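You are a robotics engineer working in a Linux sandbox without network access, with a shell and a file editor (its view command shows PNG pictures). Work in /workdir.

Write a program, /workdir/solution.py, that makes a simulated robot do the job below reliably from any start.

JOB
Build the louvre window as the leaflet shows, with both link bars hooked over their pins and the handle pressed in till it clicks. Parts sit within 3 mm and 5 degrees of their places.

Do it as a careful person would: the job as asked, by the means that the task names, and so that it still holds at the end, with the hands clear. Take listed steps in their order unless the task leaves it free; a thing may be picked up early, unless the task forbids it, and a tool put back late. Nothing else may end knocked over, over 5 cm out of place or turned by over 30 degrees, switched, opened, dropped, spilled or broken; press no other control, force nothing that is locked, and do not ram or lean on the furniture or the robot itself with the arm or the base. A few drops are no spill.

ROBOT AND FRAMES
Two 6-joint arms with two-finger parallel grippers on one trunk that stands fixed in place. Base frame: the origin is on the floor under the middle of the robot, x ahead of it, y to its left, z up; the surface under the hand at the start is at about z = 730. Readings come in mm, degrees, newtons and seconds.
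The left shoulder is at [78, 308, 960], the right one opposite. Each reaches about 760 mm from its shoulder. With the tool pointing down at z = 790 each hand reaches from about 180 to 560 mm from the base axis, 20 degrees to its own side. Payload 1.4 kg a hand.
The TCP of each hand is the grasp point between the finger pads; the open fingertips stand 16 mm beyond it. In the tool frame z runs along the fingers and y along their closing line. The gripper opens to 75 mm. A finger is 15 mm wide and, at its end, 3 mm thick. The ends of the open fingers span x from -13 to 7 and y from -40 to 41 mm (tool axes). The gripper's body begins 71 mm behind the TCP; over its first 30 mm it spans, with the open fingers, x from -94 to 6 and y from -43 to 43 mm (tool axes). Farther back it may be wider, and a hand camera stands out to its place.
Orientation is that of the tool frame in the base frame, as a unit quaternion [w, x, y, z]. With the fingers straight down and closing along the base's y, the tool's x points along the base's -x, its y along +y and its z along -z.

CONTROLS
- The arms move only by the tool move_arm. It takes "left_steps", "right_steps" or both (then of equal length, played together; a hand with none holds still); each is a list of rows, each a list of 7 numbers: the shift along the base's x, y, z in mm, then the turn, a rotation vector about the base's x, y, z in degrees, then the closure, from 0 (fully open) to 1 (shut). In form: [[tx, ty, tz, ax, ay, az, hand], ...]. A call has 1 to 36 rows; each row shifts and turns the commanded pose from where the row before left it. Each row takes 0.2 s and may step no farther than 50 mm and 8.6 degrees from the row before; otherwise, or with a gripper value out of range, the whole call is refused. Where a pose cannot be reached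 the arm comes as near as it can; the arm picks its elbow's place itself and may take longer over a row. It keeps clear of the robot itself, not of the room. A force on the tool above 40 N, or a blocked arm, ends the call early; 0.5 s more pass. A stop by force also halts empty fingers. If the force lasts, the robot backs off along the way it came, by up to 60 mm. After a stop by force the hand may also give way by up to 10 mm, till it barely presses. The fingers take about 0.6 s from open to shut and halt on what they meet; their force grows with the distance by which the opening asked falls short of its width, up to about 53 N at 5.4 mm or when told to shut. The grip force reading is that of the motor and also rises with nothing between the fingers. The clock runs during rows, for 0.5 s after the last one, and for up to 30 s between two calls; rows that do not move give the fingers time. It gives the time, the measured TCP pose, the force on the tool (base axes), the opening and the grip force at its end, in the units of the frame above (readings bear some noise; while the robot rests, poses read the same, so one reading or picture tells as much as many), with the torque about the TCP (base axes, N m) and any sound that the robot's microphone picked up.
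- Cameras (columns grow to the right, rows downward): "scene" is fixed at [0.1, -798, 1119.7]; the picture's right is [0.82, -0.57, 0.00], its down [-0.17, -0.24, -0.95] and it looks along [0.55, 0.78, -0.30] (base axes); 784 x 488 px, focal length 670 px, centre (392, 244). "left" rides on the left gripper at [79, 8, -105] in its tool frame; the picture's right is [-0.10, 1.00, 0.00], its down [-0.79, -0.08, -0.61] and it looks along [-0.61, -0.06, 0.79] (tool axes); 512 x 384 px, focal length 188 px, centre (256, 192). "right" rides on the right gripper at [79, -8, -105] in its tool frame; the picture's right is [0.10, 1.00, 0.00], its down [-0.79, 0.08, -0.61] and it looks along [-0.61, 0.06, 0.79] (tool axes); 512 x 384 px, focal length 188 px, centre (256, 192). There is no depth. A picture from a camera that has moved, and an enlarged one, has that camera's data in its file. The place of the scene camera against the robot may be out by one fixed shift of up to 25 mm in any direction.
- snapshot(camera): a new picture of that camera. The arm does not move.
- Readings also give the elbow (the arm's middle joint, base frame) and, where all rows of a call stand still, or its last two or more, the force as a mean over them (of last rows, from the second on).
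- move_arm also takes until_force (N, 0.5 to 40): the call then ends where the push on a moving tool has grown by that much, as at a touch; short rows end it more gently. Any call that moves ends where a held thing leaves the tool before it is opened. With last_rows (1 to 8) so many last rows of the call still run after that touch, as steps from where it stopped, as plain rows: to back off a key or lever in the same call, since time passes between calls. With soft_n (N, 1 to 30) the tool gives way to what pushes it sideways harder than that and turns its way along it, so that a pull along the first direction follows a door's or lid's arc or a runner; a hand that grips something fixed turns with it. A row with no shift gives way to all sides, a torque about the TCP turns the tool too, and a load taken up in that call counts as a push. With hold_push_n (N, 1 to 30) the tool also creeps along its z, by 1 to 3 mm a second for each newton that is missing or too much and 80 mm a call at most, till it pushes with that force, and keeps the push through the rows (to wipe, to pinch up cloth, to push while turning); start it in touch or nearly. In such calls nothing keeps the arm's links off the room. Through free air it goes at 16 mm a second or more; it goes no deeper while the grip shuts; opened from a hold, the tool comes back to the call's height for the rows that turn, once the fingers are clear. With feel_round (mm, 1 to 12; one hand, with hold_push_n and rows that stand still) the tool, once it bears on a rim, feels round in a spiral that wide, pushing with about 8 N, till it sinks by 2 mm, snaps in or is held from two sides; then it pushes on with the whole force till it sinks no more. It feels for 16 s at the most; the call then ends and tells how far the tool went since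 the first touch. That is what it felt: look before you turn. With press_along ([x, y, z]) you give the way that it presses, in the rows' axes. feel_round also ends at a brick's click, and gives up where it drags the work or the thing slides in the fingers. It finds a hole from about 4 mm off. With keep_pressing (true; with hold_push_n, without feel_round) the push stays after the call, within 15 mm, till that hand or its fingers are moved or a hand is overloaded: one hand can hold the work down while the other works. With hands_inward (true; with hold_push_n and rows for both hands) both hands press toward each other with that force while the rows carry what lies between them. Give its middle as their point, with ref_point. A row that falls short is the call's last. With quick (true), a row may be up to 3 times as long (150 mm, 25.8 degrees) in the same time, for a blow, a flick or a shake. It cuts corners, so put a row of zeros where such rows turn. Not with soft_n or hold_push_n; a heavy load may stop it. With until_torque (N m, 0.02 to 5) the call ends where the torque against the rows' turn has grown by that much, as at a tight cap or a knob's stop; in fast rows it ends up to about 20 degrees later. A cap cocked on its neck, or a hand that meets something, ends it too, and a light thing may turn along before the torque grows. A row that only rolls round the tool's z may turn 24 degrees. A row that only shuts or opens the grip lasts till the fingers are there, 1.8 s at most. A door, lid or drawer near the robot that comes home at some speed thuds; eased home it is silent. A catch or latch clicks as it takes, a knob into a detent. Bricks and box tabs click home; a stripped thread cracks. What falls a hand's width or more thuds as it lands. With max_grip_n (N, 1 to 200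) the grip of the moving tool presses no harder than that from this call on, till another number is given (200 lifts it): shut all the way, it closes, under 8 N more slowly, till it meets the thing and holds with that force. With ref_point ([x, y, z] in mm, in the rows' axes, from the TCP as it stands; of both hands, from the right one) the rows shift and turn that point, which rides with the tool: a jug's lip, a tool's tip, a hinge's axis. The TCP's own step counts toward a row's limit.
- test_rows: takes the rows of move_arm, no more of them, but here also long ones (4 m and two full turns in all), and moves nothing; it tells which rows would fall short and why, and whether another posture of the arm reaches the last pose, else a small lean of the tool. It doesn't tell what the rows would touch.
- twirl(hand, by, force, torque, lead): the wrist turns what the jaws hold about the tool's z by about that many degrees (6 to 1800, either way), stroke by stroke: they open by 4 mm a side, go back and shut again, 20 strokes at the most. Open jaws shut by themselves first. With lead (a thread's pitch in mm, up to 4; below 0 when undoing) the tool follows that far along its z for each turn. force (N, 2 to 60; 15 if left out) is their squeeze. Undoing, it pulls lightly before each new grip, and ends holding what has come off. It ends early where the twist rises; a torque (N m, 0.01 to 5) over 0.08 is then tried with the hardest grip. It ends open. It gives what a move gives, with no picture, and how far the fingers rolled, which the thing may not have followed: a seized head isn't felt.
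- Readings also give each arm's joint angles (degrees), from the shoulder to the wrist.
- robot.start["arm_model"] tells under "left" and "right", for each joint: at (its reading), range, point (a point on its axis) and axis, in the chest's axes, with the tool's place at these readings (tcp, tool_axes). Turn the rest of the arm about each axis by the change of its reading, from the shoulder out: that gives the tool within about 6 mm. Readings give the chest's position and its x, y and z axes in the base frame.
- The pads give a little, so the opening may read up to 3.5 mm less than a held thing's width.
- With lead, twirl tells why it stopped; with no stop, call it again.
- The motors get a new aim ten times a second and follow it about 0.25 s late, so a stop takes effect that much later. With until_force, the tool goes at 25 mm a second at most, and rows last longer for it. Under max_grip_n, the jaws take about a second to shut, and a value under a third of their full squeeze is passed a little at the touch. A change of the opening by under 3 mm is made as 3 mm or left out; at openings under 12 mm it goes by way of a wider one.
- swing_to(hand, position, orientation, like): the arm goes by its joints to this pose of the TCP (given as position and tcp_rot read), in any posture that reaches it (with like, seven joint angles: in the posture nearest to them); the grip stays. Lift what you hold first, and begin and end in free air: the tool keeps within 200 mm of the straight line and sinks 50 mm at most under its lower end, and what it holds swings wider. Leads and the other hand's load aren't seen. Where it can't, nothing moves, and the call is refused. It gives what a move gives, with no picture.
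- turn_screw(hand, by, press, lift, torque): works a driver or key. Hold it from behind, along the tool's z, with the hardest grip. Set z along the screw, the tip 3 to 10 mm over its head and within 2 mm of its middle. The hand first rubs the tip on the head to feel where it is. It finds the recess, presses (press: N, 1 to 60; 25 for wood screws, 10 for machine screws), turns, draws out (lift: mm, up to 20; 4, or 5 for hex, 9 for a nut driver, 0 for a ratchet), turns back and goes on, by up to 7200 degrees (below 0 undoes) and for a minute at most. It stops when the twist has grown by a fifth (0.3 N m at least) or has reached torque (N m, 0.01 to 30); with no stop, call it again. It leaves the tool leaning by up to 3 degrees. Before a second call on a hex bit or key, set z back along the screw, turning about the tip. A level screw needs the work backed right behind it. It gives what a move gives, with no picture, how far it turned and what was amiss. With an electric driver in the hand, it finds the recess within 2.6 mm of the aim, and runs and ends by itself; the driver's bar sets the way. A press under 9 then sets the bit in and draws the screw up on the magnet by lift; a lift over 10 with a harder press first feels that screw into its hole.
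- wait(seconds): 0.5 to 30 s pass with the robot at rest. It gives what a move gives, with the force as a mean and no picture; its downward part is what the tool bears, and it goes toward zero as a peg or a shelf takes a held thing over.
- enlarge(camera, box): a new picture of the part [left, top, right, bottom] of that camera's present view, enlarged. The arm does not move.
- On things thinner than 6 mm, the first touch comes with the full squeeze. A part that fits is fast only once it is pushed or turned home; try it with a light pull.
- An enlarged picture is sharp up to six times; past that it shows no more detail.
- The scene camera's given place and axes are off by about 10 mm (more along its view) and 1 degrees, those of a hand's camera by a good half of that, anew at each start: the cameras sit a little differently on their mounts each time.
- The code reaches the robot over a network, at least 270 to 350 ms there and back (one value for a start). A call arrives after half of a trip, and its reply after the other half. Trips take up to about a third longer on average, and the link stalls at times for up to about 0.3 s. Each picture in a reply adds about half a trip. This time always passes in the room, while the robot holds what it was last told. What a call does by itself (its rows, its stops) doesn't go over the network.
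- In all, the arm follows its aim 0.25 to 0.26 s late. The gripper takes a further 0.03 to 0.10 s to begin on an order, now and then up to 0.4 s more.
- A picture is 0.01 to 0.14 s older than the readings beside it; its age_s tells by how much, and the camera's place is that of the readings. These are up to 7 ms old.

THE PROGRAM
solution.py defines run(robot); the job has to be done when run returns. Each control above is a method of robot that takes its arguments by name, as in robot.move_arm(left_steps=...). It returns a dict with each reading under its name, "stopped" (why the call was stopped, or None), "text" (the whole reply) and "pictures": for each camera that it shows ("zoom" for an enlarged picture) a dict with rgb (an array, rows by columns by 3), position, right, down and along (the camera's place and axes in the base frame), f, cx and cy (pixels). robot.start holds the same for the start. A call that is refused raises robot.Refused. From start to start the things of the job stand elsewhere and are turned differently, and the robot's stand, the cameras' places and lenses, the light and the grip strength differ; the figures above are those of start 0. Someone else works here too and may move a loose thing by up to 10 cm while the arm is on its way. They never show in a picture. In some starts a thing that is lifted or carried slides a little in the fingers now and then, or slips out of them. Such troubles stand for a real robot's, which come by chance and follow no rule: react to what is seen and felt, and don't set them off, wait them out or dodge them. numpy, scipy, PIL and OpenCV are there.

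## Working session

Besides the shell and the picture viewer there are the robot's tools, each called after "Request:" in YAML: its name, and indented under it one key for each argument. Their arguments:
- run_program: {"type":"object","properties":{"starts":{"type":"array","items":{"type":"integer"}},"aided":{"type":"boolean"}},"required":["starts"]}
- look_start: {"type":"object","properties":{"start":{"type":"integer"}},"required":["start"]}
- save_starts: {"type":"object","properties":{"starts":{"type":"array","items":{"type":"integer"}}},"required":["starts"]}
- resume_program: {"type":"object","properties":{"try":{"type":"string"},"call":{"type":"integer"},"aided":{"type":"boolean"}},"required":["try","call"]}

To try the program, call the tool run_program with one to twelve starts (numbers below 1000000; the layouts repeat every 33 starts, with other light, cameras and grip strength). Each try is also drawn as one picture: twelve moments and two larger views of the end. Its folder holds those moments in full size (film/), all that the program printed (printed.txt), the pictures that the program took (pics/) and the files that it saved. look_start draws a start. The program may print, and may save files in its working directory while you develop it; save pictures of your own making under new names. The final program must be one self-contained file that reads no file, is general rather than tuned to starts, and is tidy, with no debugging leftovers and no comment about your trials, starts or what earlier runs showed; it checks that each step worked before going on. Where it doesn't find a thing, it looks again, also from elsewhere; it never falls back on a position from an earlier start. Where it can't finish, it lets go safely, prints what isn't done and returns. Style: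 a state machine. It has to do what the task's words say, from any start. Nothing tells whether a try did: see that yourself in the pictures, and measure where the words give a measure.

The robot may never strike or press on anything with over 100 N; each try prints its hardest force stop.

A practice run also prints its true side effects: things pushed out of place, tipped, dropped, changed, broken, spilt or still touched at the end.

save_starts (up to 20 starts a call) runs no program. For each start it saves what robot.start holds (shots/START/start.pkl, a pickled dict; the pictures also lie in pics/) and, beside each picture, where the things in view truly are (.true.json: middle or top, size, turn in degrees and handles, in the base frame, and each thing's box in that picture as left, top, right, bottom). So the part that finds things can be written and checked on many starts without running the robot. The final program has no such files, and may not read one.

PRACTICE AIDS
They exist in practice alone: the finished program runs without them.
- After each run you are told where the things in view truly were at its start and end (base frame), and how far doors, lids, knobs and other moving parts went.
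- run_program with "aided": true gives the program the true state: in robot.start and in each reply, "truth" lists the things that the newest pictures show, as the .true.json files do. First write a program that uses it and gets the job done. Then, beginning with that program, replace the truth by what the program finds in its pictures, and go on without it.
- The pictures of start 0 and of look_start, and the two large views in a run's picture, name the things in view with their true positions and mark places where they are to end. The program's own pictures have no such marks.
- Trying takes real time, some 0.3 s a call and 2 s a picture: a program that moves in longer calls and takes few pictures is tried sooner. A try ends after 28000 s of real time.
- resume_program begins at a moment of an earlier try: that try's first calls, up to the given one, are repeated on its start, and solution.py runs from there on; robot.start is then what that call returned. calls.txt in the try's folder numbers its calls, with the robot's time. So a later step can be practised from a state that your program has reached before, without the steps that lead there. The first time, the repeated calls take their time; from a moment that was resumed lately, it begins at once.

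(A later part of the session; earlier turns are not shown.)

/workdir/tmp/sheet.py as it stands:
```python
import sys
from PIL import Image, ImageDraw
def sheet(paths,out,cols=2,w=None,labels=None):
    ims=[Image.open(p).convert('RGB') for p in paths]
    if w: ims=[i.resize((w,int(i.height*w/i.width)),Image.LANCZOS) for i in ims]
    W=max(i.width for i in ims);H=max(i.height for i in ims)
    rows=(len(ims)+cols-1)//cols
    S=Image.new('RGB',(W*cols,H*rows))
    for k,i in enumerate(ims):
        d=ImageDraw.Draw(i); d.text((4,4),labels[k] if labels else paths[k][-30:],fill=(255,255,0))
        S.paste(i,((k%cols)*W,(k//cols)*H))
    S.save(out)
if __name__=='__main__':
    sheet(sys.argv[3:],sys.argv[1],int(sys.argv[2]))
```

Request:
run_program:
  starts: [69,133,79,76]
  aided: true

```text
start 69: the program ran to its end; ended at 1098 s after 485 calls; force stops 0; side effects: none; picture: runs/028_start69/film.png
truly, at the start (base frame, mm): louvre frame middle [418.0, 104.0, 761.0], turned -83.0 degrees; glass slat middle [462.0, 400.0, 786.0], turned 0.0 degrees; glass slat middle [462.0, 345.0, 786.0], turned 0.0 degrees; glass slat middle [462.0, 290.0, 786.0], turned 0.0 degrees; slat clip middle [550.0, -324.0, 738.0], turned 72.0 degrees; slat clip middle [484.0, -403.0, 738.0], turned 160.0 degrees; slat clip middle [543.0, -180.0, 752.0], turned -154.0 degrees; slat clip middle [278.0, -128.0, 738.0], turned -48.0 degrees; slat clip middle [640.0, -220.0, 738.0], turned -151.0 degrees; slat clip middle [559.0, -234.0, 761.0], turned 175.0 degrees; link bar middle [462.0, -247.0, 748.0], turned -90.0 degrees; link bar middle [462.0, -287.0, 748.0], turned -90.0 degrees; louvre handle middle [557.0, -156.0, 776.0], turned 90.0 degrees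; blue mailer left front ear middle [275.0, -513.0, 731.0], turned to -0.0 degrees (shut 90.0, open 0.0); blue mailer left wall top middle [357.0, -475.0, 731.0], turned to 0.0 degrees (shut 90.0, open 0.0); blue mailer left inner wall middle [357.0, -445.0, 731.0], turned to 0.0 degrees (shut 90.0, open 0.0)
truly, at the end (base frame, mm): louvre frame middle [418.0, 104.0, 761.0], turned -83.0 degrees; glass slat middle [330.0, 95.0, 789.0], turned -84.0 degrees; glass slat middle [418.0, 103.0, 789.0], turned -84.0 degrees; glass slat middle [505.0, 113.0, 789.0], turned -84.0 degrees; slat clip middle [517.0, 8.0, 780.0], turned -83.0 degrees; slat clip middle [493.0, 220.0, 780.0], turned 97.0 degrees; slat clip middle [406.0, 209.0, 780.0], turned 97.0 degrees; slat clip middle [430.0, -2.0, 780.0], turned -83.0 degrees; slat clip middle [342.0, -12.0, 780.0], turned -83.0 degrees; slat clip middle [318.0, 200.0, 780.0], turned 97.0 degrees; link bar middle [430.0, -11.0, 809.0], turned -83.0 degrees; link bar middle [405.0, 218.0, 809.0], turned -83.0 degrees; louvre handle middle [390.0, -40.0, 815.0], turned 147.0 degrees; blue mailer left inner wall middle [357.0, -445.0, 731.0], turned to 0.0 degrees (shut 90.0, open 0.0); blue mailer left wall top middle [357.0, -475.0, 731.0], turned to 0.0 degrees (shut 90.0, open 0.0); blue mailer left front ear middle [275.0, -513.0, 731.0], turned to -0.0 degrees (shut 90.0, open 0.0)
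truly, parts that move: blue mailer left front ear turns from 90 (shut) to 0 (open) degrees: -0 at the start, -0 to -0 on the way, -0 at the end; blue mailer left wall top turns from 90 (shut) to 0 (open) degrees: 0 at the start, 0 to 0 on the way, 0 at the end; blue mailer left inner wall turns from 90 (shut) to 0 (open) degrees: 0 at the start, 0 to 0 on the way, 0 at the end; blue mailer left outer wall turns from 90 (shut) to 0 (open) degrees: -0 at the start, -0 to -0 on the way, -0 at the end; blue mailer left back ear turns from 90 (shut) to 0 (open) degrees: 0 at the start, 0 to 0 on the way, 0 at the end; blue mailer left lid wing turns from 90 (shut) to 0 (open) degrees: 0 at the start, 0 to 0 on the way, 0 at the end

start 133: the program ran to its end; ended at 1113 s after 503 calls; force stops 0; side effects: none; picture: runs/028_start133/film.png
truly, at the start (base frame, mm): louvre frame middle [453.0, 34.0, 761.0], turned -83.0 degrees; glass slat middle [512.0, 350.0, 786.0], turned 0.0 degrees; glass slat middle [512.0, 295.0, 786.0], turned 0.0 degrees; glass slat middle [512.0, 240.0, 786.0], turned 0.0 degrees; slat clip middle [573.0, -198.0, 744.0], turned 179.0 degrees; slat clip middle [509.0, -460.0, 738.0], turned 174.0 degrees; slat clip middle [322.0, -225.0, 738.0], turned -81.0 degrees; slat clip middle [444.0, -372.0, 738.0], turned 72.0 degrees; slat clip middle [629.0, -258.0, 742.0], turned 121.0 degrees; slat clip middle [461.0, -205.0, 749.0], turned -89.0 degrees; link bar middle [512.0, -297.0, 748.0], turned -90.0 degrees; link bar middle [512.0, -337.0, 748.0], turned -90.0 degrees; louvre handle middle [604.0, -207.0, 776.0], turned 90.0 degrees; blue mailer left front ear middle [325.0, -563.0, 731.0], turned to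 -0.0 degrees (shut 90.0, open 0.0); blue mailer left inner wall middle [407.0, -495.0, 731.0], turned to 0.0 degrees (shut 90.0, open 0.0); blue mailer left wall top middle [407.0, -525.0, 731.0], turned to 0.0 degrees (shut 90.0, open 0.0)
truly, at the end (base frame, mm): louvre frame middle [453.0, 34.0, 761.0], turned -83.0 degrees; glass slat middle [452.0, 34.0, 789.0], turned -83.0 degrees; glass slat middle [540.0, 45.0, 789.0], turned -83.0 degrees; glass slat middle [366.0, 23.0, 789.0], turned -83.0 degrees; slat clip middle [353.0, 130.0, 780.0], turned 97.0 degrees; slat clip middle [441.0, 140.0, 780.0], turned 97.0 degrees; slat clip middle [528.0, 150.0, 780.0], turned 97.0 degrees; slat clip middle [553.0, -62.0, 780.0], turned -83.0 degrees; slat clip middle [378.0, -82.0, 780.0], turned -83.0 degrees; slat clip middle [465.0, -72.0, 780.0], turned -83.0 degrees; link bar middle [466.0, -81.0, 809.0], turned -83.0 degrees; link bar middle [440.0, 148.0, 809.0], turned -83.0 degrees; louvre handle middle [425.0, -109.0, 815.0], turned 107.0 degrees; blue mailer left inner wall middle [407.0, -495.0, 731.0], turned to 0.0 degrees (shut 90.0, open 0.0); blue mailer left front ear middle [325.0, -563.0, 731.0], turned to -0.0 degrees (shut 90.0, open 0.0); blue mailer left wall top middle [407.0, -525.0, 731.0], turned to 0.0 degrees (shut 90.0, open 0.0)
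truly, parts that move: blue mailer left front ear turns from 90 (shut) to 0 (open) degrees: -0 at the start, -0 to -0 on the way, -0 at the end; blue mailer left inner wall turns from 90 (shut) to 0 (open) degrees: 0 at the start, 0 to 0 on the way, 0 at the end; blue mailer left wall top turns from 90 (shut) to 0 (open) degrees: 0 at the start, 0 to 0 on the way, 0 at the end; blue mailer left outer wall turns from 90 (shut) to 0 (open) degrees: -0 at the start, -0 to -0 on the way, -0 at the end; blue mailer left back ear turns from 90 (shut) to 0 (open) degrees: 0 at the start, 0 to 0 on the way, 0 at the end; blue mailer left lid wing turns from 90 (shut) to 0 (open) degrees: 0 at the start, 0 to 0 on the way, 0 at the end; blue mailer lid turns from 90 (shut) to 0 (open) degrees: -0 at the start, -0 to -0 on the way, -0 at the end; blue mailer back wall turns from 90 (shut) to 0 (open) degrees: -0 at the start, -0 to -0 on the way, -0 at the end

start 79: the program ran to its end; ended at 931 s after 382 calls; force stops 0; side effects: none; picture: runs/028_start79/film.png
truly, at the start (base frame, mm): louvre frame middle [315.0, -50.0, 761.0], turned -90.0 degrees; glass slat middle [362.0, 250.0, 786.0], turned 0.0 degrees; glass slat middle [362.0, 195.0, 786.0], turned 0.0 degrees; glass slat middle [362.0, 140.0, 786.0], turned 0.0 degrees; slat clip middle [197.0, -243.0, 738.0], turned -90.0 degrees; slat clip middle [401.0, -372.0, 745.0], turned 94.0 degrees; slat clip middle [467.0, -537.0, 738.0], turned -134.0 degrees; slat clip middle [236.0, -533.0, 746.0], turned 63.0 degrees; slat clip middle [599.0, -310.0, 738.0], turned -148.0 degrees; slat clip middle [522.0, -421.0, 738.0], turned 37.0 degrees; link bar middle [362.0, -398.0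, 748.0], turned -90.0 degrees; link bar middle [362.0, -437.0, 748.0], turned -90.0 degrees; louvre handle middle [454.0, -307.0, 776.0], turned 90.0 degrees; blue mailer left inner wall middle [257.0, -595.0, 732.0], turned to 0.0 degrees (shut 90.0, open 0.0); blue mailer left wall top middle [257.0, -626.0, 731.0], turned to 0.0 degrees (shut 90.0, open 0.0); louvre leaflet middle [624.0, 34.0, 863.0], turned -90.0 degrees
truly, at the end (base frame, mm): louvre frame middle [315.0, -50.0, 761.0], turned -90.0 degrees; glass slat middle [362.0, 250.0, 786.0], turned 0.0 degrees; glass slat middle [362.0, 195.0, 786.0], turned 0.0 degrees; glass slat middle [362.0, 140.0, 786.0], turned 0.0 degrees; slat clip middle [197.0, -243.0, 738.0], turned -90.0 degrees; slat clip middle [402.0, -157.0, 780.0], turned -90.0 degrees; slat clip middle [316.0, 56.0, 780.0], turned 90.0 degrees; slat clip middle [314.0, -157.0, 780.0], turned -90.0 degrees; slat clip middle [227.0, 57.0, 780.0], turned 90.0 degrees; slat clip middle [403.0, 56.0, 780.0], turned 90.0 degrees; link bar middle [362.0, -398.0, 748.0], turned -90.0 degrees; link bar middle [362.0, -437.0, 748.0], turned -90.0 degrees; louvre handle middle [454.0, -307.0, 776.0], turned 90.0 degrees; blue mailer left inner wall middle [257.0, -595.0, 732.0], turned to 0.0 degrees (shut 90.0, open 0.0); blue mailer left wall top middle [257.0, -626.0, 731.0], turned to 0.0 degrees (shut 90.0, open 0.0); blue mailer left outer wall middle [257.0, -657.0, 731.0], turned to 0.0 degrees (shut 90.0, open 0.0)
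truly, parts that move: blue mailer left inner wall turns from 90 (shut) to 0 (open) degrees: 0 at the start, 0 to 0 on the way, 0 at the end; blue mailer left wall top turns from 90 (shut) to 0 (open) degrees: 0 at the start, 0 to 0 on the way, 0 at the end; blue mailer left outer wall turns from 90 (shut) to 0 (open) degrees: 0 at the start, 0 to 0 on the way, 0 at the end; blue mailer left lid wing turns from 90 (shut) to 0 (open) degrees: 0 at the start, 0 to 0 on the way, 0 at the end; blue mailer left back ear turns from 90 (shut) to 0 (open) degrees: 0 at the start, 0 to 0 on the way, 0 at the end; blue mailer left front ear turns from 90 (shut) to 0 (open) degrees: -0 at the start, -0 to -0 on the way, -0 at the end

start 76: the program ran to its end; ended at 743 s after 299 calls; force stops 0; side effects: none; picture: runs/028_start76/film.png
truly, at the start (base frame, mm): louvre frame middle [360.0, -4.0, 761.0], turned -8.0 degrees; glass slat middle [412.0, 300.0, 786.0], turned 0.0 degrees; glass slat middle [412.0, 245.0, 786.0], turned 0.0 degrees; glass slat middle [412.0, 190.0, 786.0], turned 0.0 degrees; slat clip middle [269.0, -411.0, 738.0], turned 2.0 degrees; slat clip middle [477.0, -453.0, 738.0], turned 89.0 degrees; slat clip middle [555.0, -269.0, 738.0], turned 10.0 degrees; slat clip middle [620.0, -356.0, 738.0], turned 11.0 degrees; slat clip middle [259.0, -280.0, 738.0], turned 66.0 degrees; slat clip middle [457.0, -189.0, 778.0], turned 92.0 degrees; link bar middle [412.0, -347.0, 748.0], turned -90.0 degrees; link bar middle [412.0, -387.0, 748.0], turned -90.0 degrees; louvre handle middle [504.0, -257.0, 776.0], turned 90.0 degrees; blue mailer left inner wall middle [307.0, -545.0, 731.0], turned to 0.0 degrees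 (shut 90.0, open 0.0); louvre leaflet middle [671.0, 13.0, 863.0], turned -88.0 degrees; blue mailer left wall top middle [307.0, -576.0, 731.0], turned to 0.0 degrees (shut 90.0, open 0.0)
truly, at the end (base frame, mm): louvre frame middle [360.0, -4.0, 761.0], turned -8.0 degrees; glass slat middle [412.0, 300.0, 786.0], turned 0.0 degrees; glass slat middle [412.0, 245.0, 786.0], turned 0.0 degrees; glass slat middle [412.0, 190.0, 786.0], turned 0.0 degrees; slat clip middle [466.0, -18.0, 780.0], turned -8.0 degrees; slat clip middle [266.0, 97.0, 780.0], turned 172.0 degrees; slat clip middle [478.0, 69.0, 780.0], turned -8.0 degrees; slat clip middle [243.0, -77.0, 780.0], turned 172.0 degrees; slat clip middle [259.0, -280.0, 738.0], turned 66.0 degrees; link bar middle [412.0, -347.0, 748.0], turned -90.0 degrees; link bar middle [412.0, -387.0, 748.0], turned -90.0 degrees; louvre handle middle [504.0, -257.0, 776.0], turned 90.0 degrees; blue mailer left inner wall middle [307.0, -545.0, 731.0], turned to 0.0 degrees (shut 90.0, open 0.0); blue mailer left wall top middle [307.0, -576.0, 731.0], turned to 0.0 degrees (shut 90.0, open 0.0); blue mailer left outer wall middle [307.0, -606.0, 731.0], turned to -0.0 degrees (shut 90.0, open 0.0); blue mailer left front ear middle [224.0, -613.0, 731.0], turned to -0.0 degrees (shut 90.0, open 0.0)
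truly, parts that move: blue mailer left inner wall turns from 90 (shut) to 0 (open) degrees: 0 at the start, 0 to 0 on the way, 0 at the end; blue mailer left wall top turns from 90 (shut) to 0 (open) degrees: 0 at the start, 0 to 0 on the way, 0 at the end; blue mailer left outer wall turns from 90 (shut) to 0 (open) degrees: -0 at the start, -0 to -0 on the way, -0 at the end; blue mailer left front ear turns from 90 (shut) to 0 (open) degrees: -0 at the start, -0 to -0 on the way, -0 at the end; blue mailer left back ear turns from 90 (shut) to 0 (open) degrees: 0 at the start, 0 to 0 on the way, 0 at the end; blue mailer left lid wing turns from 90 (shut) to 0 (open) degrees: 0 at the start, 0 to 0 on the way, 0 at the end
```

```bash
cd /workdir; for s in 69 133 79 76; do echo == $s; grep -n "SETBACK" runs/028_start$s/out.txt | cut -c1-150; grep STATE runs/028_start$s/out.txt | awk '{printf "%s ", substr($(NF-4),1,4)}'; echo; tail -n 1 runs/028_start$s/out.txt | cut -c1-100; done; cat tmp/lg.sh
```

```text
== 69
74:[ 301] SETBACK the clip is not where it was
567:[1772] SETBACK the link bar is not where it was
cali surv choo pick reco choo pick rout pass rout lini inse chec choo sear choo pick rout pass rout lini inse chec choo pick rout pass rout lini inse chec choo pick rout pass rout lini inse chec choo sear choo pick rout pass rout lini inse chec choo drag choo sear choo pick rout pass rout lini inse chec choo pick rout lini inse chec choo pick rout lini inse chec choo pick rout lini inse chec choo pick reco choo pick rout lini inse chec choo sear choo sear choo pick rout lini inse chec choo pick rout lini inse chec park 
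[2155]    move right 13 to [ 292.2 -384.5  945.4] err [-0.4 -0.6  0.3] dq [ 0.  -0.2  0.2 -0.1  0.1 
== 133
626:[1884] SETBACK the part has slipped out
cali surv choo pick rout pass rout lini inse chec choo sear choo pick rout pass rout lini inse chec choo pick rout pass rout lini inse chec choo pick rout pass rout lini inse chec choo pick rout pass rout lini inse chec choo drag choo sear choo drag choo sear choo pick rout pass rout lini inse chec choo pick rout lini inse chec choo pick rout lini inse chec choo pick rout lini inse chec choo pick rout lini inse chec choo pick reco choo sear choo pick rout lini inse chec choo pick rout lini inse chec park 
[2137]    move right 11 to [ 289.7 -385.6  944.2] err [0.8 1.  2.2] dq [ 0.2 -0.2 -0.3  0.3 -0.1  0.
== 79
149:[ 490] SETBACK the clip is not where it was
352:[1135] SETBACK an arm was stopped on its way
370:[1169] SETBACK an arm was stopped on its way
561:[1646] SETBACK the left hand finds no place to look from
cali surv choo sear choo pick rout pass rout lini inse chec choo sear choo pick reco choo pick rout pass rout lini inse chec choo sear choo pick rout pass rout lini inse chec choo sear choo drag choo sear choo sear choo pick rout pass rout lini reco rout lini reco rout pass rout pass rout lini inse chec choo sear choo pick rout pass rout lini inse chec choo sear choo sear choo sear choo sear choo sear choo sear reco choo sear choo sear choo sear choo sear givi park 
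Not done: the handle
== 76
366:[1185] SETBACK the clip is not where it was
408:[1268] SETBACK the clip is not where it was
cali surv choo pick rout pass rout lini inse chec choo sear choo pick rout lini inse chec choo pick rout pass rout lini inse chec choo sear choo sear choo pick rout pass rout lini inse chec choo sear choo pick rout pass rout lini inse chec choo pick reco choo sear choo sear choo sear choo pick reco choo sear choo sear choo sear choo sear choo sear choo sear givi park 
Not done: the handle
#!/bin/bash
# lg.sh RUN [first line] [count]
grep -v "   move" /workdir/runs/$1/out.txt | sed 's/\[ */[/g; s/  */ /g; s/array(//g' | cut -c1-${W:-170} | tail -n +${2:-1} | head -${3:-400}
```

```bash
cd /workdir; W=150 tmp/lg.sh 028_start79 | grep -n "stray\|STATE\|SETBACK\|CUT\|HEARD\|drags\|choose\|pick" | grep -v "STATE \(choo\|rout\|inse\|chec\|pass\)" | cut -c1-140 | head -120
```

```text
1:[1] STATE calibrating call 0 step 0
26:[83] STATE surveying call 17 step 0
48:[253] stray [521.6 -420.8 737.9] 0.94 0.57 1322 [0.1 1. -0. ]
49:[253] stray [466. -537.1 737.6] 0.94 0.64 1745 [0.1 1. -0. ]
50:[253] stray [229.7 -529.4 745.8] 0.89 0.38 410 [-0.9 0.4 -0.1]
51:[253] stray [400.7 -372.5 745. ] 0.88 0.62 1636 [-0.5 0.9 -0. ]
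52:[253] stray [600.2 -310.3 738.3] 0.80 0.57 1389 [0.2 1. 0. ]
53:[253] FIT 1 strays
55:[270] picks [('right', [466., -537., 738.]), 254, 24), ('right', [522., -421., 738.]), 147, 51), ('right', [600., -310., 738.]), 204, 52)
56:[270] STATE searching call 39 step 0
57:[307] stray [522.1 -419.4 739.8] 0.53 0.72 1068 [0.1 1. 0. ]
58:[307] FIT 2 strays
60:[311] picks [('right', [466., -537., 738.]), 254, 24), ('right', [600., -310., 738.]), 204, 52), ('right', [522., -419., 740.]), 147, 0)]
61:[311] STATE picking call 45 step 0
71:[367] STATE lining_up call 58 step 0
91:[445] picks [('right', [466., -537., 738.]), 251, 24), ('right', [600., -310., 738.]), 202, 52)]
92:[445] STATE searching call 80 step 1
93:[470] stray [600.4 -309.7 742.4] 0.94 0.75 1189 [0.1 1. 0. ]
94:[470] FIT 17 strays
96:[474] picks [('right', [466., -537., 738.]), 251, 24), ('right', [600., -310., 742.]), 173, 0)]
97:[474] STATE picking call 86 step 1
99:[490] SETBACK the clip is not where it was
100:[490] STATE recovering call 88 step 1
102:[494] picks [('right', [466., -537., 738.]), 251, 24), ('right', [600., -310., 742.]), 175, 340)]
103:[494] STATE picking call 88 step 1
113:[558] STATE lining_up call 103 step 1
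135:[657] picks [('right', [600., -310., 742.]), 181, 340)]
136:[657] STATE searching call 125 step 2
137:[693] stray [600.6 -309.6 740.1] 1.02 0.74 944 [0.1 1. 0. ]
138:[694] FIT 33 strays
140:[697] picks [('right', [601., -310., 740.]), 179, 60)]
141:[697] STATE picking call 132 step 2
151:[778] STATE lining_up call 148 step 2
180:[935] picks []
181:[936] drags [('left', [401., -373., 745.]), 1154, [-25., 0., 0.])), ('right', [401., -373., 745.]), 950, [-25., 0., 0.]))]
182:[936] STATE searching call 180 step 3
183:[961] stray [400.3 -372.4 747.4] 0.89 0.62 958 [-0.5 0.9 -0. ]
184:[961] FIT 56 strays
186:[962] picks []
187:[964] drags [('left', [400., -372., 747.]), 1104, [-25., 0., 0.])), ('right', [400., -372., 747.]), 916, [150., 0., -0.]))]
188:[964] STATE dragging call 186 step 3
190:[987] picks [('right', [550., -372., 747.]), 203, 340)]
191:[987] STATE searching call 193 step 3
192:[1007] stray [535.5 -376.5 738.5] 0.99 0.59 776 [0.1 1. 0. ]
193:[1007] FIT 57 strays
195:[1007] picks [('right', [536., -376., 738.]), 189, 103)]
196:[1007] STATE searching call 199 step 3
197:[1029] stray [533.5 -376.2 739.6] 0.98 0.75 1063 [0.1 1. 0. ]
198:[1029] FIT 58 strays
200:[1030] picks [('right', [534., -376., 740.]), 187, 60)]
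201:[1030] STATE picking call 205 step 3
211:[1085] STATE lining_up call 219 step 3
218:[1135] CUT None ['left hand out of reach, approached as far as the arm can: row 2 (row 2: joint 6 at its end (1 is at the shoulder); sho
219:[1135] SETBACK an arm was stopped on its way
220:[1135] STATE recovering call 228 step 3
223:[1137] STATE lining_up call 229 step 3
230:[1169] CUT None ['left hand out of reach, approached as far as the arm can: row 2 (row 2: joint 6 at its end (1 is at the shoulder); sho
231:[1169] SETBACK an arm was stopped on its way
232:[1169] STATE recovering call 237 step 3
246:[1231] STATE lining_up call 255 step 3
268:[1319] picks []
269:[1319] drags []
270:[1319] STATE searching call 280 step 4
271:[1343] stray [233.7 -532.8 744.9] 0.95 0.64 579 [-1. 0. 0.]
272:[1343] FIT 86 strays
274:[1344] picks [('right', [234., -533., 745.]), 190, 24)]
275:[1344] STATE picking call 286 step 4
285:[1404] STATE lining_up call 300 step 4
317:[1543] picks []
318:[1543] drags []
319:[1543] STATE searching call 327 step 5
320:[1563] FIT 109 strays
322:[1564] picks []
323:[1564] drags []
324:[1564] STATE searching call 333 step 5
325:[1582] FIT 110 strays
327:[1583] picks []
328:[1583] drags []
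329:[1583] STATE searching call 339 step 5
330:[1600] FIT 111 strays
332:[1600] picks []
333:[1600] drags []
334:[1600] STATE searching call 345 step 5
335:[1619] FIT 112 strays
337:[1619] picks []
338:[1619] drags []
339:[1619] STATE searching call 351 step 5
340:[1638] FIT 113 strays
342:[1638] picks []
343:[1638] drags []
344:[1638] STATE searching call 357 step 5
345:[1646] SETBACK the left hand finds no place to look from
346:[1646] STATE recovering call 357 step 5
348:[1646] picks []
349:[1646] drags []
350:[1646] STATE searching call 357 step 5
351:[1670] FIT 114 strays
353:[1670] picks []
354:[1670] drags []
355:[1670] STATE searching call 363 step 5
356:[1693] FIT 115 strays
358:[1693] picks []
359:[1693] drags []
360:[1693] STATE searching call 369 step 5
361:[1715] FIT 116 strays
363:[1715] picks []
364:[1715] drags []
365:[1715] STATE searching call 375 step 5
366:[1736] stray [197.5 -241. 738.9] 0.61 0.54 559 [0.2 1. -0. ]
367:[1736] FIT 117 strays
368:[1736] STATE giving_up call 381 step 5
369:[1736] STATE parking call 381 step 5
```

```bash
cd /workdir; cat src/g_plans.py
```

```text
# ---------------------------------------------------------------- grasps and plans

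FINGERTIP, BACK_OFF = 16.0, 48.0
HANDOVER_COST, DRAG_COST = 120.0, 300.0
SWAY = np.array([(x, y, 1.5, 0) for x in (-3.5, 3.5) for y in (-3.5, 3.5)])
PAD = np.array([0.0, 0.0, 9.0])
CLOSING = {"x": turn("z", 90) @ turn("x", 180), "y": turn("x", 180), "z": turn("x", 90)}
Pinch = collections.namedtuple("Pinch", "centre axis width angles beyond cost")


class Kind:
    """A kind of part: its shape, the turns that leave it the same, and the ways to hold it.

    A pinch has the pads close on a point along an axis, from several angles, with the tips so far beyond the point.
    The part comes out of its rack by lift. It is measured at rise above its seat, and its tips begin to go in at
    entry above it; it is pressed home with one of the forces (N) after the other. Its twins are poses that look much
    like it.
    """

    def __init__(self, name, shape, symmetries, pinches, lift, rise, entry, tips, forces=(7, 12), twins=()):
        self.name, self.shape, self.symmetries = name, shape, np.reshape(symmetries, (-1, 4, 4))
        self.lift, self.rise, self.entry, self.tips = lift, rise, entry, np.array(tips, float)
        self.forces, self.twins = forces, twins
        rows = [(S @ shift(*pinch.centre) @ CLOSING[pinch.axis] @ turn("y", angle) @ turn("z", flip)
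                 @ shift(0, 0, pinch.beyond - FINGERTIP), pinch.width, pinch.cost)
                for pinch in pinches for S in self.symmetries for angle in pinch.angles for flip in (0, 180)]
        grasps, widths, costs = map(np.array, zip(*rows))
        keep = np.zeros(len(rows), bool)
        keep[np.unique(grasps.round(2).reshape(-1, 16) + 0.0, axis=0, return_index=True)[1]] = True
        keep &= Thing(shape, np.eye(4)).clearance(carry(grasps, hand_balls(widths + 2))) > 0
        self.grasps, self.widths, self.costs = grasps[keep], widths[keep], costs[keep]

    def pairs(self):
        """For each two grasps, the cost of having both on the part at once."""
        return np.array([self.beside(grasp) for grasp in self.grasps])

    def beside(self, grasp):
        """For each grasp, the cost of taking it while another hand has this one."""
        room = hand_room(carry(inv(grasp) @ self.grasps, hand_balls(self.widths + 16)))
        facing = self.grasps[:, :3, 2] @ grasp[:3, 2]
        return np.where((room > 3) & (facing < 0.55), 8 * np.maximum(14 - room, 0) + 20 * np.maximum(facing, 0), np.inf)


@functools.cache
def hand_field():
    """Distances from a hand with any opening up to 50 mm, on a grid of 4 mm in the tool's axes."""
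    balls = hand_balls(np.array([8, 30, 50])).reshape(-1, 4)
    points = block(*(np.arange(-a, b, 4) for a, b in ((140, 148), (100, 104), (240, 60))))
    return np.concatenate([(cdist(some, balls[:, :3]) - balls[:, 3]).min(1)
                           for some in np.array_split(points, 40)]).reshape(72, 51, 75)


def hand_room(balls):
    """The least distance from a hand to each set of balls, which are given in its tool's axes."""
    cells = np.clip(((balls[..., :3] + [140, 100, 240]) / 4).round().astype(int), 0, [71, 50, 74])
    outside = norm(balls[..., :3] + [140, 100, 240] - 4 * cells)
    return (np.hypot(hand_field()[cells[..., 0], cells[..., 1], cells[..., 2]].clip(0), outside) - balls[..., 3]).min(-1)


AROUND, ABOVE = range(0, 360, 15), range(-60, 61, 12)
CLIPS = Kind("clip", CLIP, np.eye(4), [
    Pinch((0, 0, 36), "x", 32.5, AROUND, 7, 0), Pinch((0, 0, 27), "x", 32.5, AROUND, 7, 12),
    Pinch((0, 0, 44), "x", 32.5, AROUND, 7, 12),
    Pinch((-1, 0, PIN_Z), "x", 30.5, AROUND, 7, 25), Pinch((-7, 0, 60), "x", 19, AROUND, 7, 25),
    Pinch((-7, 0, 5), "x", 19, AROUND, 7, 25),
    Pinch((-7, 0, 77), "y", 12, range(-108, 109, 12), 9, 0), Pinch((10, 0, 34), "y", 16, range(0, 360, 30), 7, 10),
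    Pinch((-7, 0, 6), "y", 12, range(135, 286, 15), 7, 10)], lift=30, rise=58, entry=26, tips=[(12, 0, 14)],
    twins=[shift(x, 0, 45) @ turn(axis, 180) @ shift(-x, 0, -45) for axis, x in (("x", 0), ("y", -7), ("z", -7))])
SLATS = Kind("slat", SLAT, [turn("z", a) @ shift(0, 0, 50) @ turn("x", b) @ shift(0, 0, -50) for a in (0, 180) for b in (0, 180)], [
    Pinch((0, 0, 82), "y", 5, ABOVE, 14, 0), Pinch((35, 0, 82), "y", 5, ABOVE, 14, 25),
    Pinch((70, 0, 82), "y", 5, ABOVE, 14, 70), Pinch((86, 0, 50), "y", 5, (-120, -90, -60, 60, 90, 120), 14, 80)],
    lift=50, rise=108, entry=86, tips=[(-105, 0, 0), (105, 0, 0)])
BARS = Kind("link bar", BAR, turn("z", [0, 180]), [
    Pinch((44, 0, 16), "y", 4, ABOVE, 7, 0), Pinch((32, 0, 16), "y", 4, ABOVE, 7, 5), Pinch((56, 0, 16), "y", 4, ABOVE, 7, 12),
    Pinch((0, 0, 14), "y", 4, range(0, 360, 30), 7, 0), Pinch((0, 0, 12), "z", 24, range(-30, 211, 30), 2, 30)],
    lift=25, rise=46, entry=19, tips=[(-SOCKET_PITCH, 0, 0), (SOCKET_PITCH, 0, 0)])
HANDLES = Kind("handle", HANDLE, turn("z", np.arange(0, 360, 20)), [
    Pinch((0, 0, 62), "y", 17, range(0, 121, 15), 9, 0), Pinch((0, 0, 20), "y", 8, (90, 120, 150, 180), 5, 20)],
    lift=28, rise=36, entry=BUSH_TOP - HANDLE_Z, tips=[(0, 0, 0)], forces=(22, 28, 34, 34))

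Step = collections.namedtuple("Step", "kind seat name")
STEPS = (
    [Step(CLIPS, shift(side * JAMB, y, 5) @ turn("z", 90 - 90 * side), f"a clip in the jamb {word} the bush")
     for side, word in ((-1, "without"), (1, "with")) for y in (SOCKET_PITCH, 0, -SOCKET_PITCH)]
    + [Step(SLATS, shift(0, y, 9), "a slat") for y in (SOCKET_PITCH, 0, -SOCKET_PITCH)]
    + [Step(BARS, shift(side * BAR_X, 0, PIN_Z + 8 - NOTCH_TOP) @ turn("z", 90), "a link bar") for side in (-1, 1)]
    + [Step(HANDLES, shift(*BUSH, HANDLE_Z), "the handle")])
Pick = collections.namedtuple("Pick", "cost arm part grasp width opening")
Drag = collections.namedtuple("Drag", "cost arm part tool motion")


class Planner(Scene):
    """Chooses grasps, and the hands that a part goes through on the way to its seat."""

    def strain(self, arm, q):
        """The cost of postures near the joints' limits; the first axis runs over the poses of one movement."""
        return np.nan_to_num(70 * np.exp(-arm.room(q).min(0) / 6), nan=np.inf)

    def placings(self, arm, step, grasps, widths):
        """The cost of seating the part with each grasp, in each of its equal poses."""
        seats = self.frame.T @ step.seat @ step.kind.symmetries
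        tools, widths = seats @ grasps[:, None], np.repeat(widths[:, None], len(seats), 1)
        lean = np.degrees(np.arccos(np.clip(-tools[..., 2, 2], -1, 1)))
        lifts = shift(0, 0, np.array([0, 0.5, 1]) * step.kind.rise)[:, None, None]
        q = arm.ik(np.concatenate([lifts @ tools, [tools @ shift(0, 0, -35)]]), margin=0)
        costs = self.strain(arm, q) + lean ** 2 / 40 + np.where(lean > 66, np.inf, 0)
        if step.kind is CLIPS:
            costs += 15 * (grasps[:, 0, 0] < 0)[:, None]
        if step.kind is HANDLES:
            costs[costs > np.sort(costs, 1)[:, 1:2]] = np.inf
        open_ = np.isfinite(costs)
        q = q[:, open_]
        balls = arm.balls(q, widths[open_] + 10)
        pressing = q[0] + arm.yielding(q[0], -step.kind.forces[-2] * UP, arm.fk(q[0])[..., :3, 3])
        room = np.min([self.clearance(balls, most=6).min(0), arm.own_room(q, balls).min(0), 3 * arm.room(pressing),
                       arm.own_room(pressing, arm.balls(pressing, widths[open_])) - 3], 0)
        costs[open_] += np.where(room > 0.5, 6 * np.maximum(6 - room, 0), np.inf)
        costs[open_] += 8 * np.maximum(np.abs(pressing - q[0]).max(1) - 11, 0)
        return costs

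    def prospects(self, step):
        """For each arm and grasp, the cost of getting the part seated from there, with up to three handovers."""
        kind = step.kind
        values = {arm: self.placings(arm, step, kind.grasps, kind.widths).min(1) + kind.costs for arm in self.arms}
        for _ in range(3):
            values = {arm: np.minimum(values[arm], HANDOVER_COST + kind.costs + (kind.pairs + values[self.other(arm)]).min(1))
                      for arm in self.arms}
        return values

    def pickings(self, arm, kind, part, values):
        """The best way for the arm to pick the part up, given what each grasp is worth afterwards; or None."""
        index, roll, lift = grid(np.flatnonzero(np.isfinite(values)), (-8, 0, 8), (0, 2, 4))
        index = index.astype(int)
        tools = shift(0, 0, lift) @ part.T @ kind.grasps[index] @ shift(0, 0, 9) @ turn("x", roll) @ shift(0, 0, -9)
        away = [tools @ shift(0, 0, -back) for back in (0, 14, BACK_OFF)]
        q = arm.ik(np.array([*away, shift(0, 0, kind.lift) @ tools]), margin=0)
        costs = values[index] + self.strain(arm, q) + 30 * (1 + tools[:, 2, 2]) + 1.2 * np.abs(roll) + 9 * lift
        costs += self.random.uniform(0, 25 * part.failures, len(costs))
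        best = np.flatnonzero(np.isfinite(costs) & (tools[:, 2, 2] < 0))
        best = best[np.argsort(costs[best])[:500]]
        index, tools, q, costs = index[best], tools[best], q[:, best], costs[best]
        widths, soft, picks = kind.widths[index], self.loose(CLIP), []
        for margin, cost in ((12, 0), (7, 12), (4, 35)) if len(best) else ():
            balls = arm.balls(q[[0, 0, 1, 2]], widths + 2 * margin * np.array([[0], [1], [1], [1]]))
            hard = self.clearance(balls, [part, *soft], 0).min(0)
            beside = self.apart(balls[1] + SWAY[:, None, None], [part, *soft], 0).min(0)
            others = np.min([np.full(len(best), 30)] + [thing.clearance(balls, 4).min(0) for thing in soft if thing is not part], 0)
            total = costs + cost - 28 * beside + 14 * np.maximum(4 - others, 0)
            total[(hard < -1.2) | (others < -2.5) | (arm.own_room(q[[0, 0, 1, 2]], balls).min(0) < 0)] = np.inf
            k = total.argmin()
            if np.isfinite(total[k]):
                picks.append(Pick(total[k], arm, part, inv(part.T) @ tools[k], widths[k], widths[k] + 2 * margin))
        return min(picks, key=lambda pick: pick.cost, default=None)

    def burden(self, part):
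        """The cost of taking a part that others lie on, or that was hard to make out or to pick."""
        raised = np.array([part.balls + [0, 0, h, 0] for h in (0, 6, 14, 24)])
        rooms = [thing.clearance(raised) for thing in self.loose(CLIP) if thing is not part]
        covered = sum(room[1:].min() < min(room[0] - 1.5, -1) for room in rooms)
        return 150 * covered + 400 * max(SURE + 0.08 - part.merit, 0) + 60 * part.failures

    def choose(self, step, parts):
        """The best pick for a step among these parts, or a drag that makes a better one possible; or None."""
        def cost(plan):
            return plan.cost + self.burden(plan.part) if plan else np.inf

        values, pairs = self.prospects(step), list(itertools.product(self.arms, parts))
        plans = [self.pickings(arm, step.kind, part, values[arm]) for arm, part in pairs]
        dbg.log("picks", [(p.arm.side, p.part.centre.round(), int(p.cost), int(self.burden(p.part))) for p in plans if p])  #DEV
        if step.kind is not SLATS and all(not plan or plan.cost > values[plan.arm].min() + DRAG_COST for plan in plans):
            plans += [self.plan_drag(arm, step.kind, part, values[arm]) for arm, part in pairs]
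            dbg.log("drags", [(p.arm.side, p.part.centre.round(), int(p.cost), gap(p.motion @ p.tool, p.tool)[[0, 1, 5]]) for p in plans[len(pairs):] if p])  #DEV
        return min(plans, key=cost, default=None)

    def comfort(self, arm, balls, skip):
        """The cost of leaving a part's balls at places where they are hemmed in or hard to reach."""
        x, y, _ = np.moveaxis(balls[..., :3].mean(-2), -1, 0)
        far = np.hypot(x - arm.base()[0, 3], y - arm.base()[1, 3]) - 480
        return 4 * (35 - self.apart(balls, skip, 35)) + np.maximum([far, 300 - x, (-400 - y) / 2], 0).sum(0)

    def hardship(self, arm, kind, part, values, motions):
        """Roughly what it would cost to pick a part up after each of these motions over the table."""
        tools = part.T @ kind.grasps
        index = np.flatnonzero((tools[:, 2, 2] < -0.75) & (np.abs(tools[:, 2, 1]) < 0.3))
        tools = shift(0, 0, 8) @ motions[:, None] @ tools[index]
        costs = values[index] + self.strain(arm, arm.ik(np.array([tools, tools @ shift(0, 0, -BACK_OFF)])))
        near = np.nonzero(np.isfinite(costs))
        costs[near] += 25 * (6 - self.apart(carry(tools[near], hand_balls(kind.widths[index[near[1]]] + 20)[:, ::3]), [part], 6))
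        return costs.min(1, initial=700)

    def drags(self, arm, kind, part, values):
        """Paths along which a part can be dragged, and what each costs till the part is picked up, with more drags or none."""
        x, y, spin = grid(np.arange(-175, 176, 25), np.arange(-175, 176, 25), np.arange(-75, 76, 25))
        steps, marks = np.c_[x, y, 0 * x, np.outer(spin, UP)], np.c_[x, y, spin]
        paths = nudge(np.eye(4), np.multiply.outer(np.linspace(0, 1, 9), steps), part.centre)
        swept = carry(paths[1:], part.balls[::len(part.balls) // 40 + 1] + [0, 0, 1.5, 0])
        bumps = 40 * np.maximum(-self.apart(swept, [part, *self.loose(CLIP)], 1), 0)
        places = 0.4 * self.comfort(arm, swept[-1], [part]) + bumps[-1]
        direct = later = places + self.hardship(arm, kind, part, values, paths[-1])
        hops = cdist(marks, marks)
        hops = np.where(hops < 40, 0.25 * hops + 0.2 * places, np.inf)
        for _ in range(12):
            later = np.minimum(later, (hops + later).min(1))
        costs = np.minimum(direct, later + DRAG_COST / 2) + bumps.max(0) + 0.3 * norm(marks * [1, 1, 1.5])
        return paths[:, norm(marks) > 0], costs[norm(marks) > 0]

    def plan_drag(self, arm, kind, part, values, count=12000):
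        """The best way to drag and turn a part into the open, with the shut fingertips on top of it; or None."""
        balls = part.balls[self.random.integers(len(part.balls), size=count)]
        fingers = np.c_[self.random.normal(size=(count, 2)) * self.random.uniform(0, 1.5, (count, 1)), -np.ones(count)]
        tools = heading(fingers, self.random.normal(size=(count, 3)), balls[:, :3] + balls[:, 3:] * UP) @ shift(0, 0, -FINGERTIP)
        q = arm.ik(shift(0, 0, [[35], [3]]) @ tools)
        able = np.flatnonzero(np.isfinite(q[..., 0]).all(0))[:1000]
        hand = arm.balls(q[:, able], 0.0)
        able = able[np.minimum(self.clearance(hand, [part, *self.loose(CLIP)], 3) - 2, self.apart(hand, most=1)).min(0) > 0]
        if not len(able):
            return None
        paths, efforts = self.drags(arm, kind, part, values)
        efforts += self.random.uniform(0, 30 * part.failures, len(efforts))
        some, able = np.argsort(efforts)[(600 * self.random.random(count) ** 3).astype(int)], self.random.choice(able, count)
        paths, tools = paths[::2, some], tools[able]
        q = arm.ik(shift(0, 0, 3) @ paths @ tools)
        costs = efforts[some] + self.strain(arm, q) + 80 * (1 + tools[:, 2, 2]) + norm(balls[able, :3] - part.centre)
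        for k in np.argsort(costs)[:min(500, np.isfinite(costs).sum())]:
            hand = arm.balls(q[:, k], 0.0)
            if min(self.clearance(hand, [part, *self.loose(CLIP)]).min() - 2, arm.own_room(q[:, k], hand).min() - 8) > 0:
                return Drag(costs[k] + DRAG_COST / 2, arm, part, tools[k], paths[-1, k])
        return None

    def plan_lay_down(self, arm, count=40000):
        """A tool pose at which the held part touches a free part of the table and lies as low as it can."""
        part = arm.held
        parts = pose(Rotation.random(count, self.random).as_matrix()) @ shift(*-part.shape.centre)
        balls = carry(parts, part.shape.balls[::len(part.shape.balls) // 40 + 1])
        heights = -(balls[..., 2] - balls[..., 3]).min(1)
        x, y = self.random.uniform([300, -480], [620, 480], (count, 2)).T
        tools = shift(x, y, TABLE + heights) @ parts @ inv(arm.grip)
        q = arm.ik(shift(0, 0, [[0], [45]]) @ tools)
        hand = carry(tools, hand_balls(arm.width + 16)[::6])
        costs = self.strain(arm, q) + 4 * heights + np.where((hand[..., 2] - hand[..., 3]).min(1) > TABLE + 3, 0, np.inf)
        best = np.argsort(costs)[:min(600, np.isfinite(costs).sum())]
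        costs = costs[best] + self.comfort(arm, carry(tools[best] @ arm.grip, part.shape.balls), [])
        for k in best[np.argsort(costs)]:
            hand = self.balls(arm, q[:, k], arm.width + 16, load=False)
            if min(self.clearance(hand).min(), arm.own_room(q[:, k], hand).min()) > 2:
                return tools[k]
        raise Setback("there is no free place on the table")

    def meeting(self, giver, kind, grasp, width):
        """Joint angles at which the other hand can come in to this grasp on the giver's part, with their cost."""
        taker, count = self.other(giver), 30000
        axes = Rotation.random(count, self.random).as_matrix()
        places = self.random.uniform([250, -170, TABLE + 130], [480, 200, TABLE + 300], (count, 3))
        parts = pose(axes, places) @ shift(*-kind.shape.centre)
        parts = parts[np.isfinite(giver.ik(parts @ inv(giver.grip), margin=6)[:, 0])]
        ways = shift(0, 0, [[0], [-BACK_OFF]])
        gives, takes = giver.ik(parts @ inv(giver.grip) @ ways, margin=6), taker.ik(parts @ grasp @ ways, margin=6)
        costs = (self.strain(giver, gives) + self.strain(taker, takes) + 0.2 * (parts[:, 2, 3] - TABLE)
                 + 0.2 * (norm(gives[0] - giver.q) + norm(takes[0] - Calibration.USUAL)))
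        for k in np.argsort(costs)[:min(60, np.isfinite(costs).sum())]:
            one, two = self.balls(giver, gives[:, k]), taker.balls(takes[:, k], width + 24)
            links = sum(map(len, LINK_BALLS))
            apart = min(between(one[0, :links], two[0]), between(two[0, :links], one[0]))
            rooms = [self.clearance(one).min(), self.clearance(two).min(), apart - 10, between(one[0], two[1]) + 12,
                     giver.own_room(gives[:, k], one).min() + 20, taker.own_room(takes[:, k], two).min() + 20]
            if min(rooms) > 25:
                return costs[k], gives[0, k], takes[1, k]
        return None

    def plan_handover(self, giver, step):
        """The other hand's grasp, its width, and the joint angles of both arms as that hand comes in."""
        kind, plans = step.kind, []
        costs = kind.beside(inv(giver.grip)) + self.prospects(step)[self.other(giver)]
        for tried, k in enumerate(np.argsort(costs)[:min(24, np.isfinite(costs).sum())]):
            if plans and tried >= 5:
                break
            meeting = self.meeting(giver, kind, kind.grasps[k], kind.widths[k])
            if meeting:
                plans.append((costs[k] + meeting[0], kind.grasps[k], kind.widths[k], *meeting[1:]))
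        if not plans:
            raise Setback(f"the {kind.name} can't be passed to the other hand")
        return min(plans, key=lambda plan: plan[0])[1:]
```

```bash
cd /workdir; ls runs/028_start79/fit | grep "^\(001\|109\|110\|117\)_"; python tmp/sheet.py tmp/s1.png 3 runs/028_start79/fit/001_{0,2,4}.jpg runs/028_start79/fit/117_*.jpg; python -c "
import cv2;i=cv2.imread('/workdir/tmp/s1.png');print(i.shape)"; ls runs/028_start79/pics | tail -30 | head -30 | tr '\n' ' '
```

```text
001_0.jpg
001_1.jpg
001_2.jpg
001_3.jpg
001_4.jpg
001_5.jpg
001_6.jpg
001_7.jpg
117_0.jpg
117_1.jpg
117_2.jpg
(1152, 2304, 3)
396_zoom.json 396_zoom.png 398_zoom.json 398_zoom.png 400_zoom.json 400_zoom.png 403_zoom.json 403_zoom.png 405_zoom.json 405_zoom.png 407_zoom.json 407_zoom.png 409_zoom.json 409_zoom.png 411_zoom.json 411_zoom.png 413_zoom.json 413_zoom.png 415_zoom.json 415_zoom.png 417_zoom.json 417_zoom.png 419_zoom.json 419_zoom.png 422_zoom.json 422_zoom.png 424_zoom.json 424_zoom.png 426_zoom.json 426_zoom.png 
```

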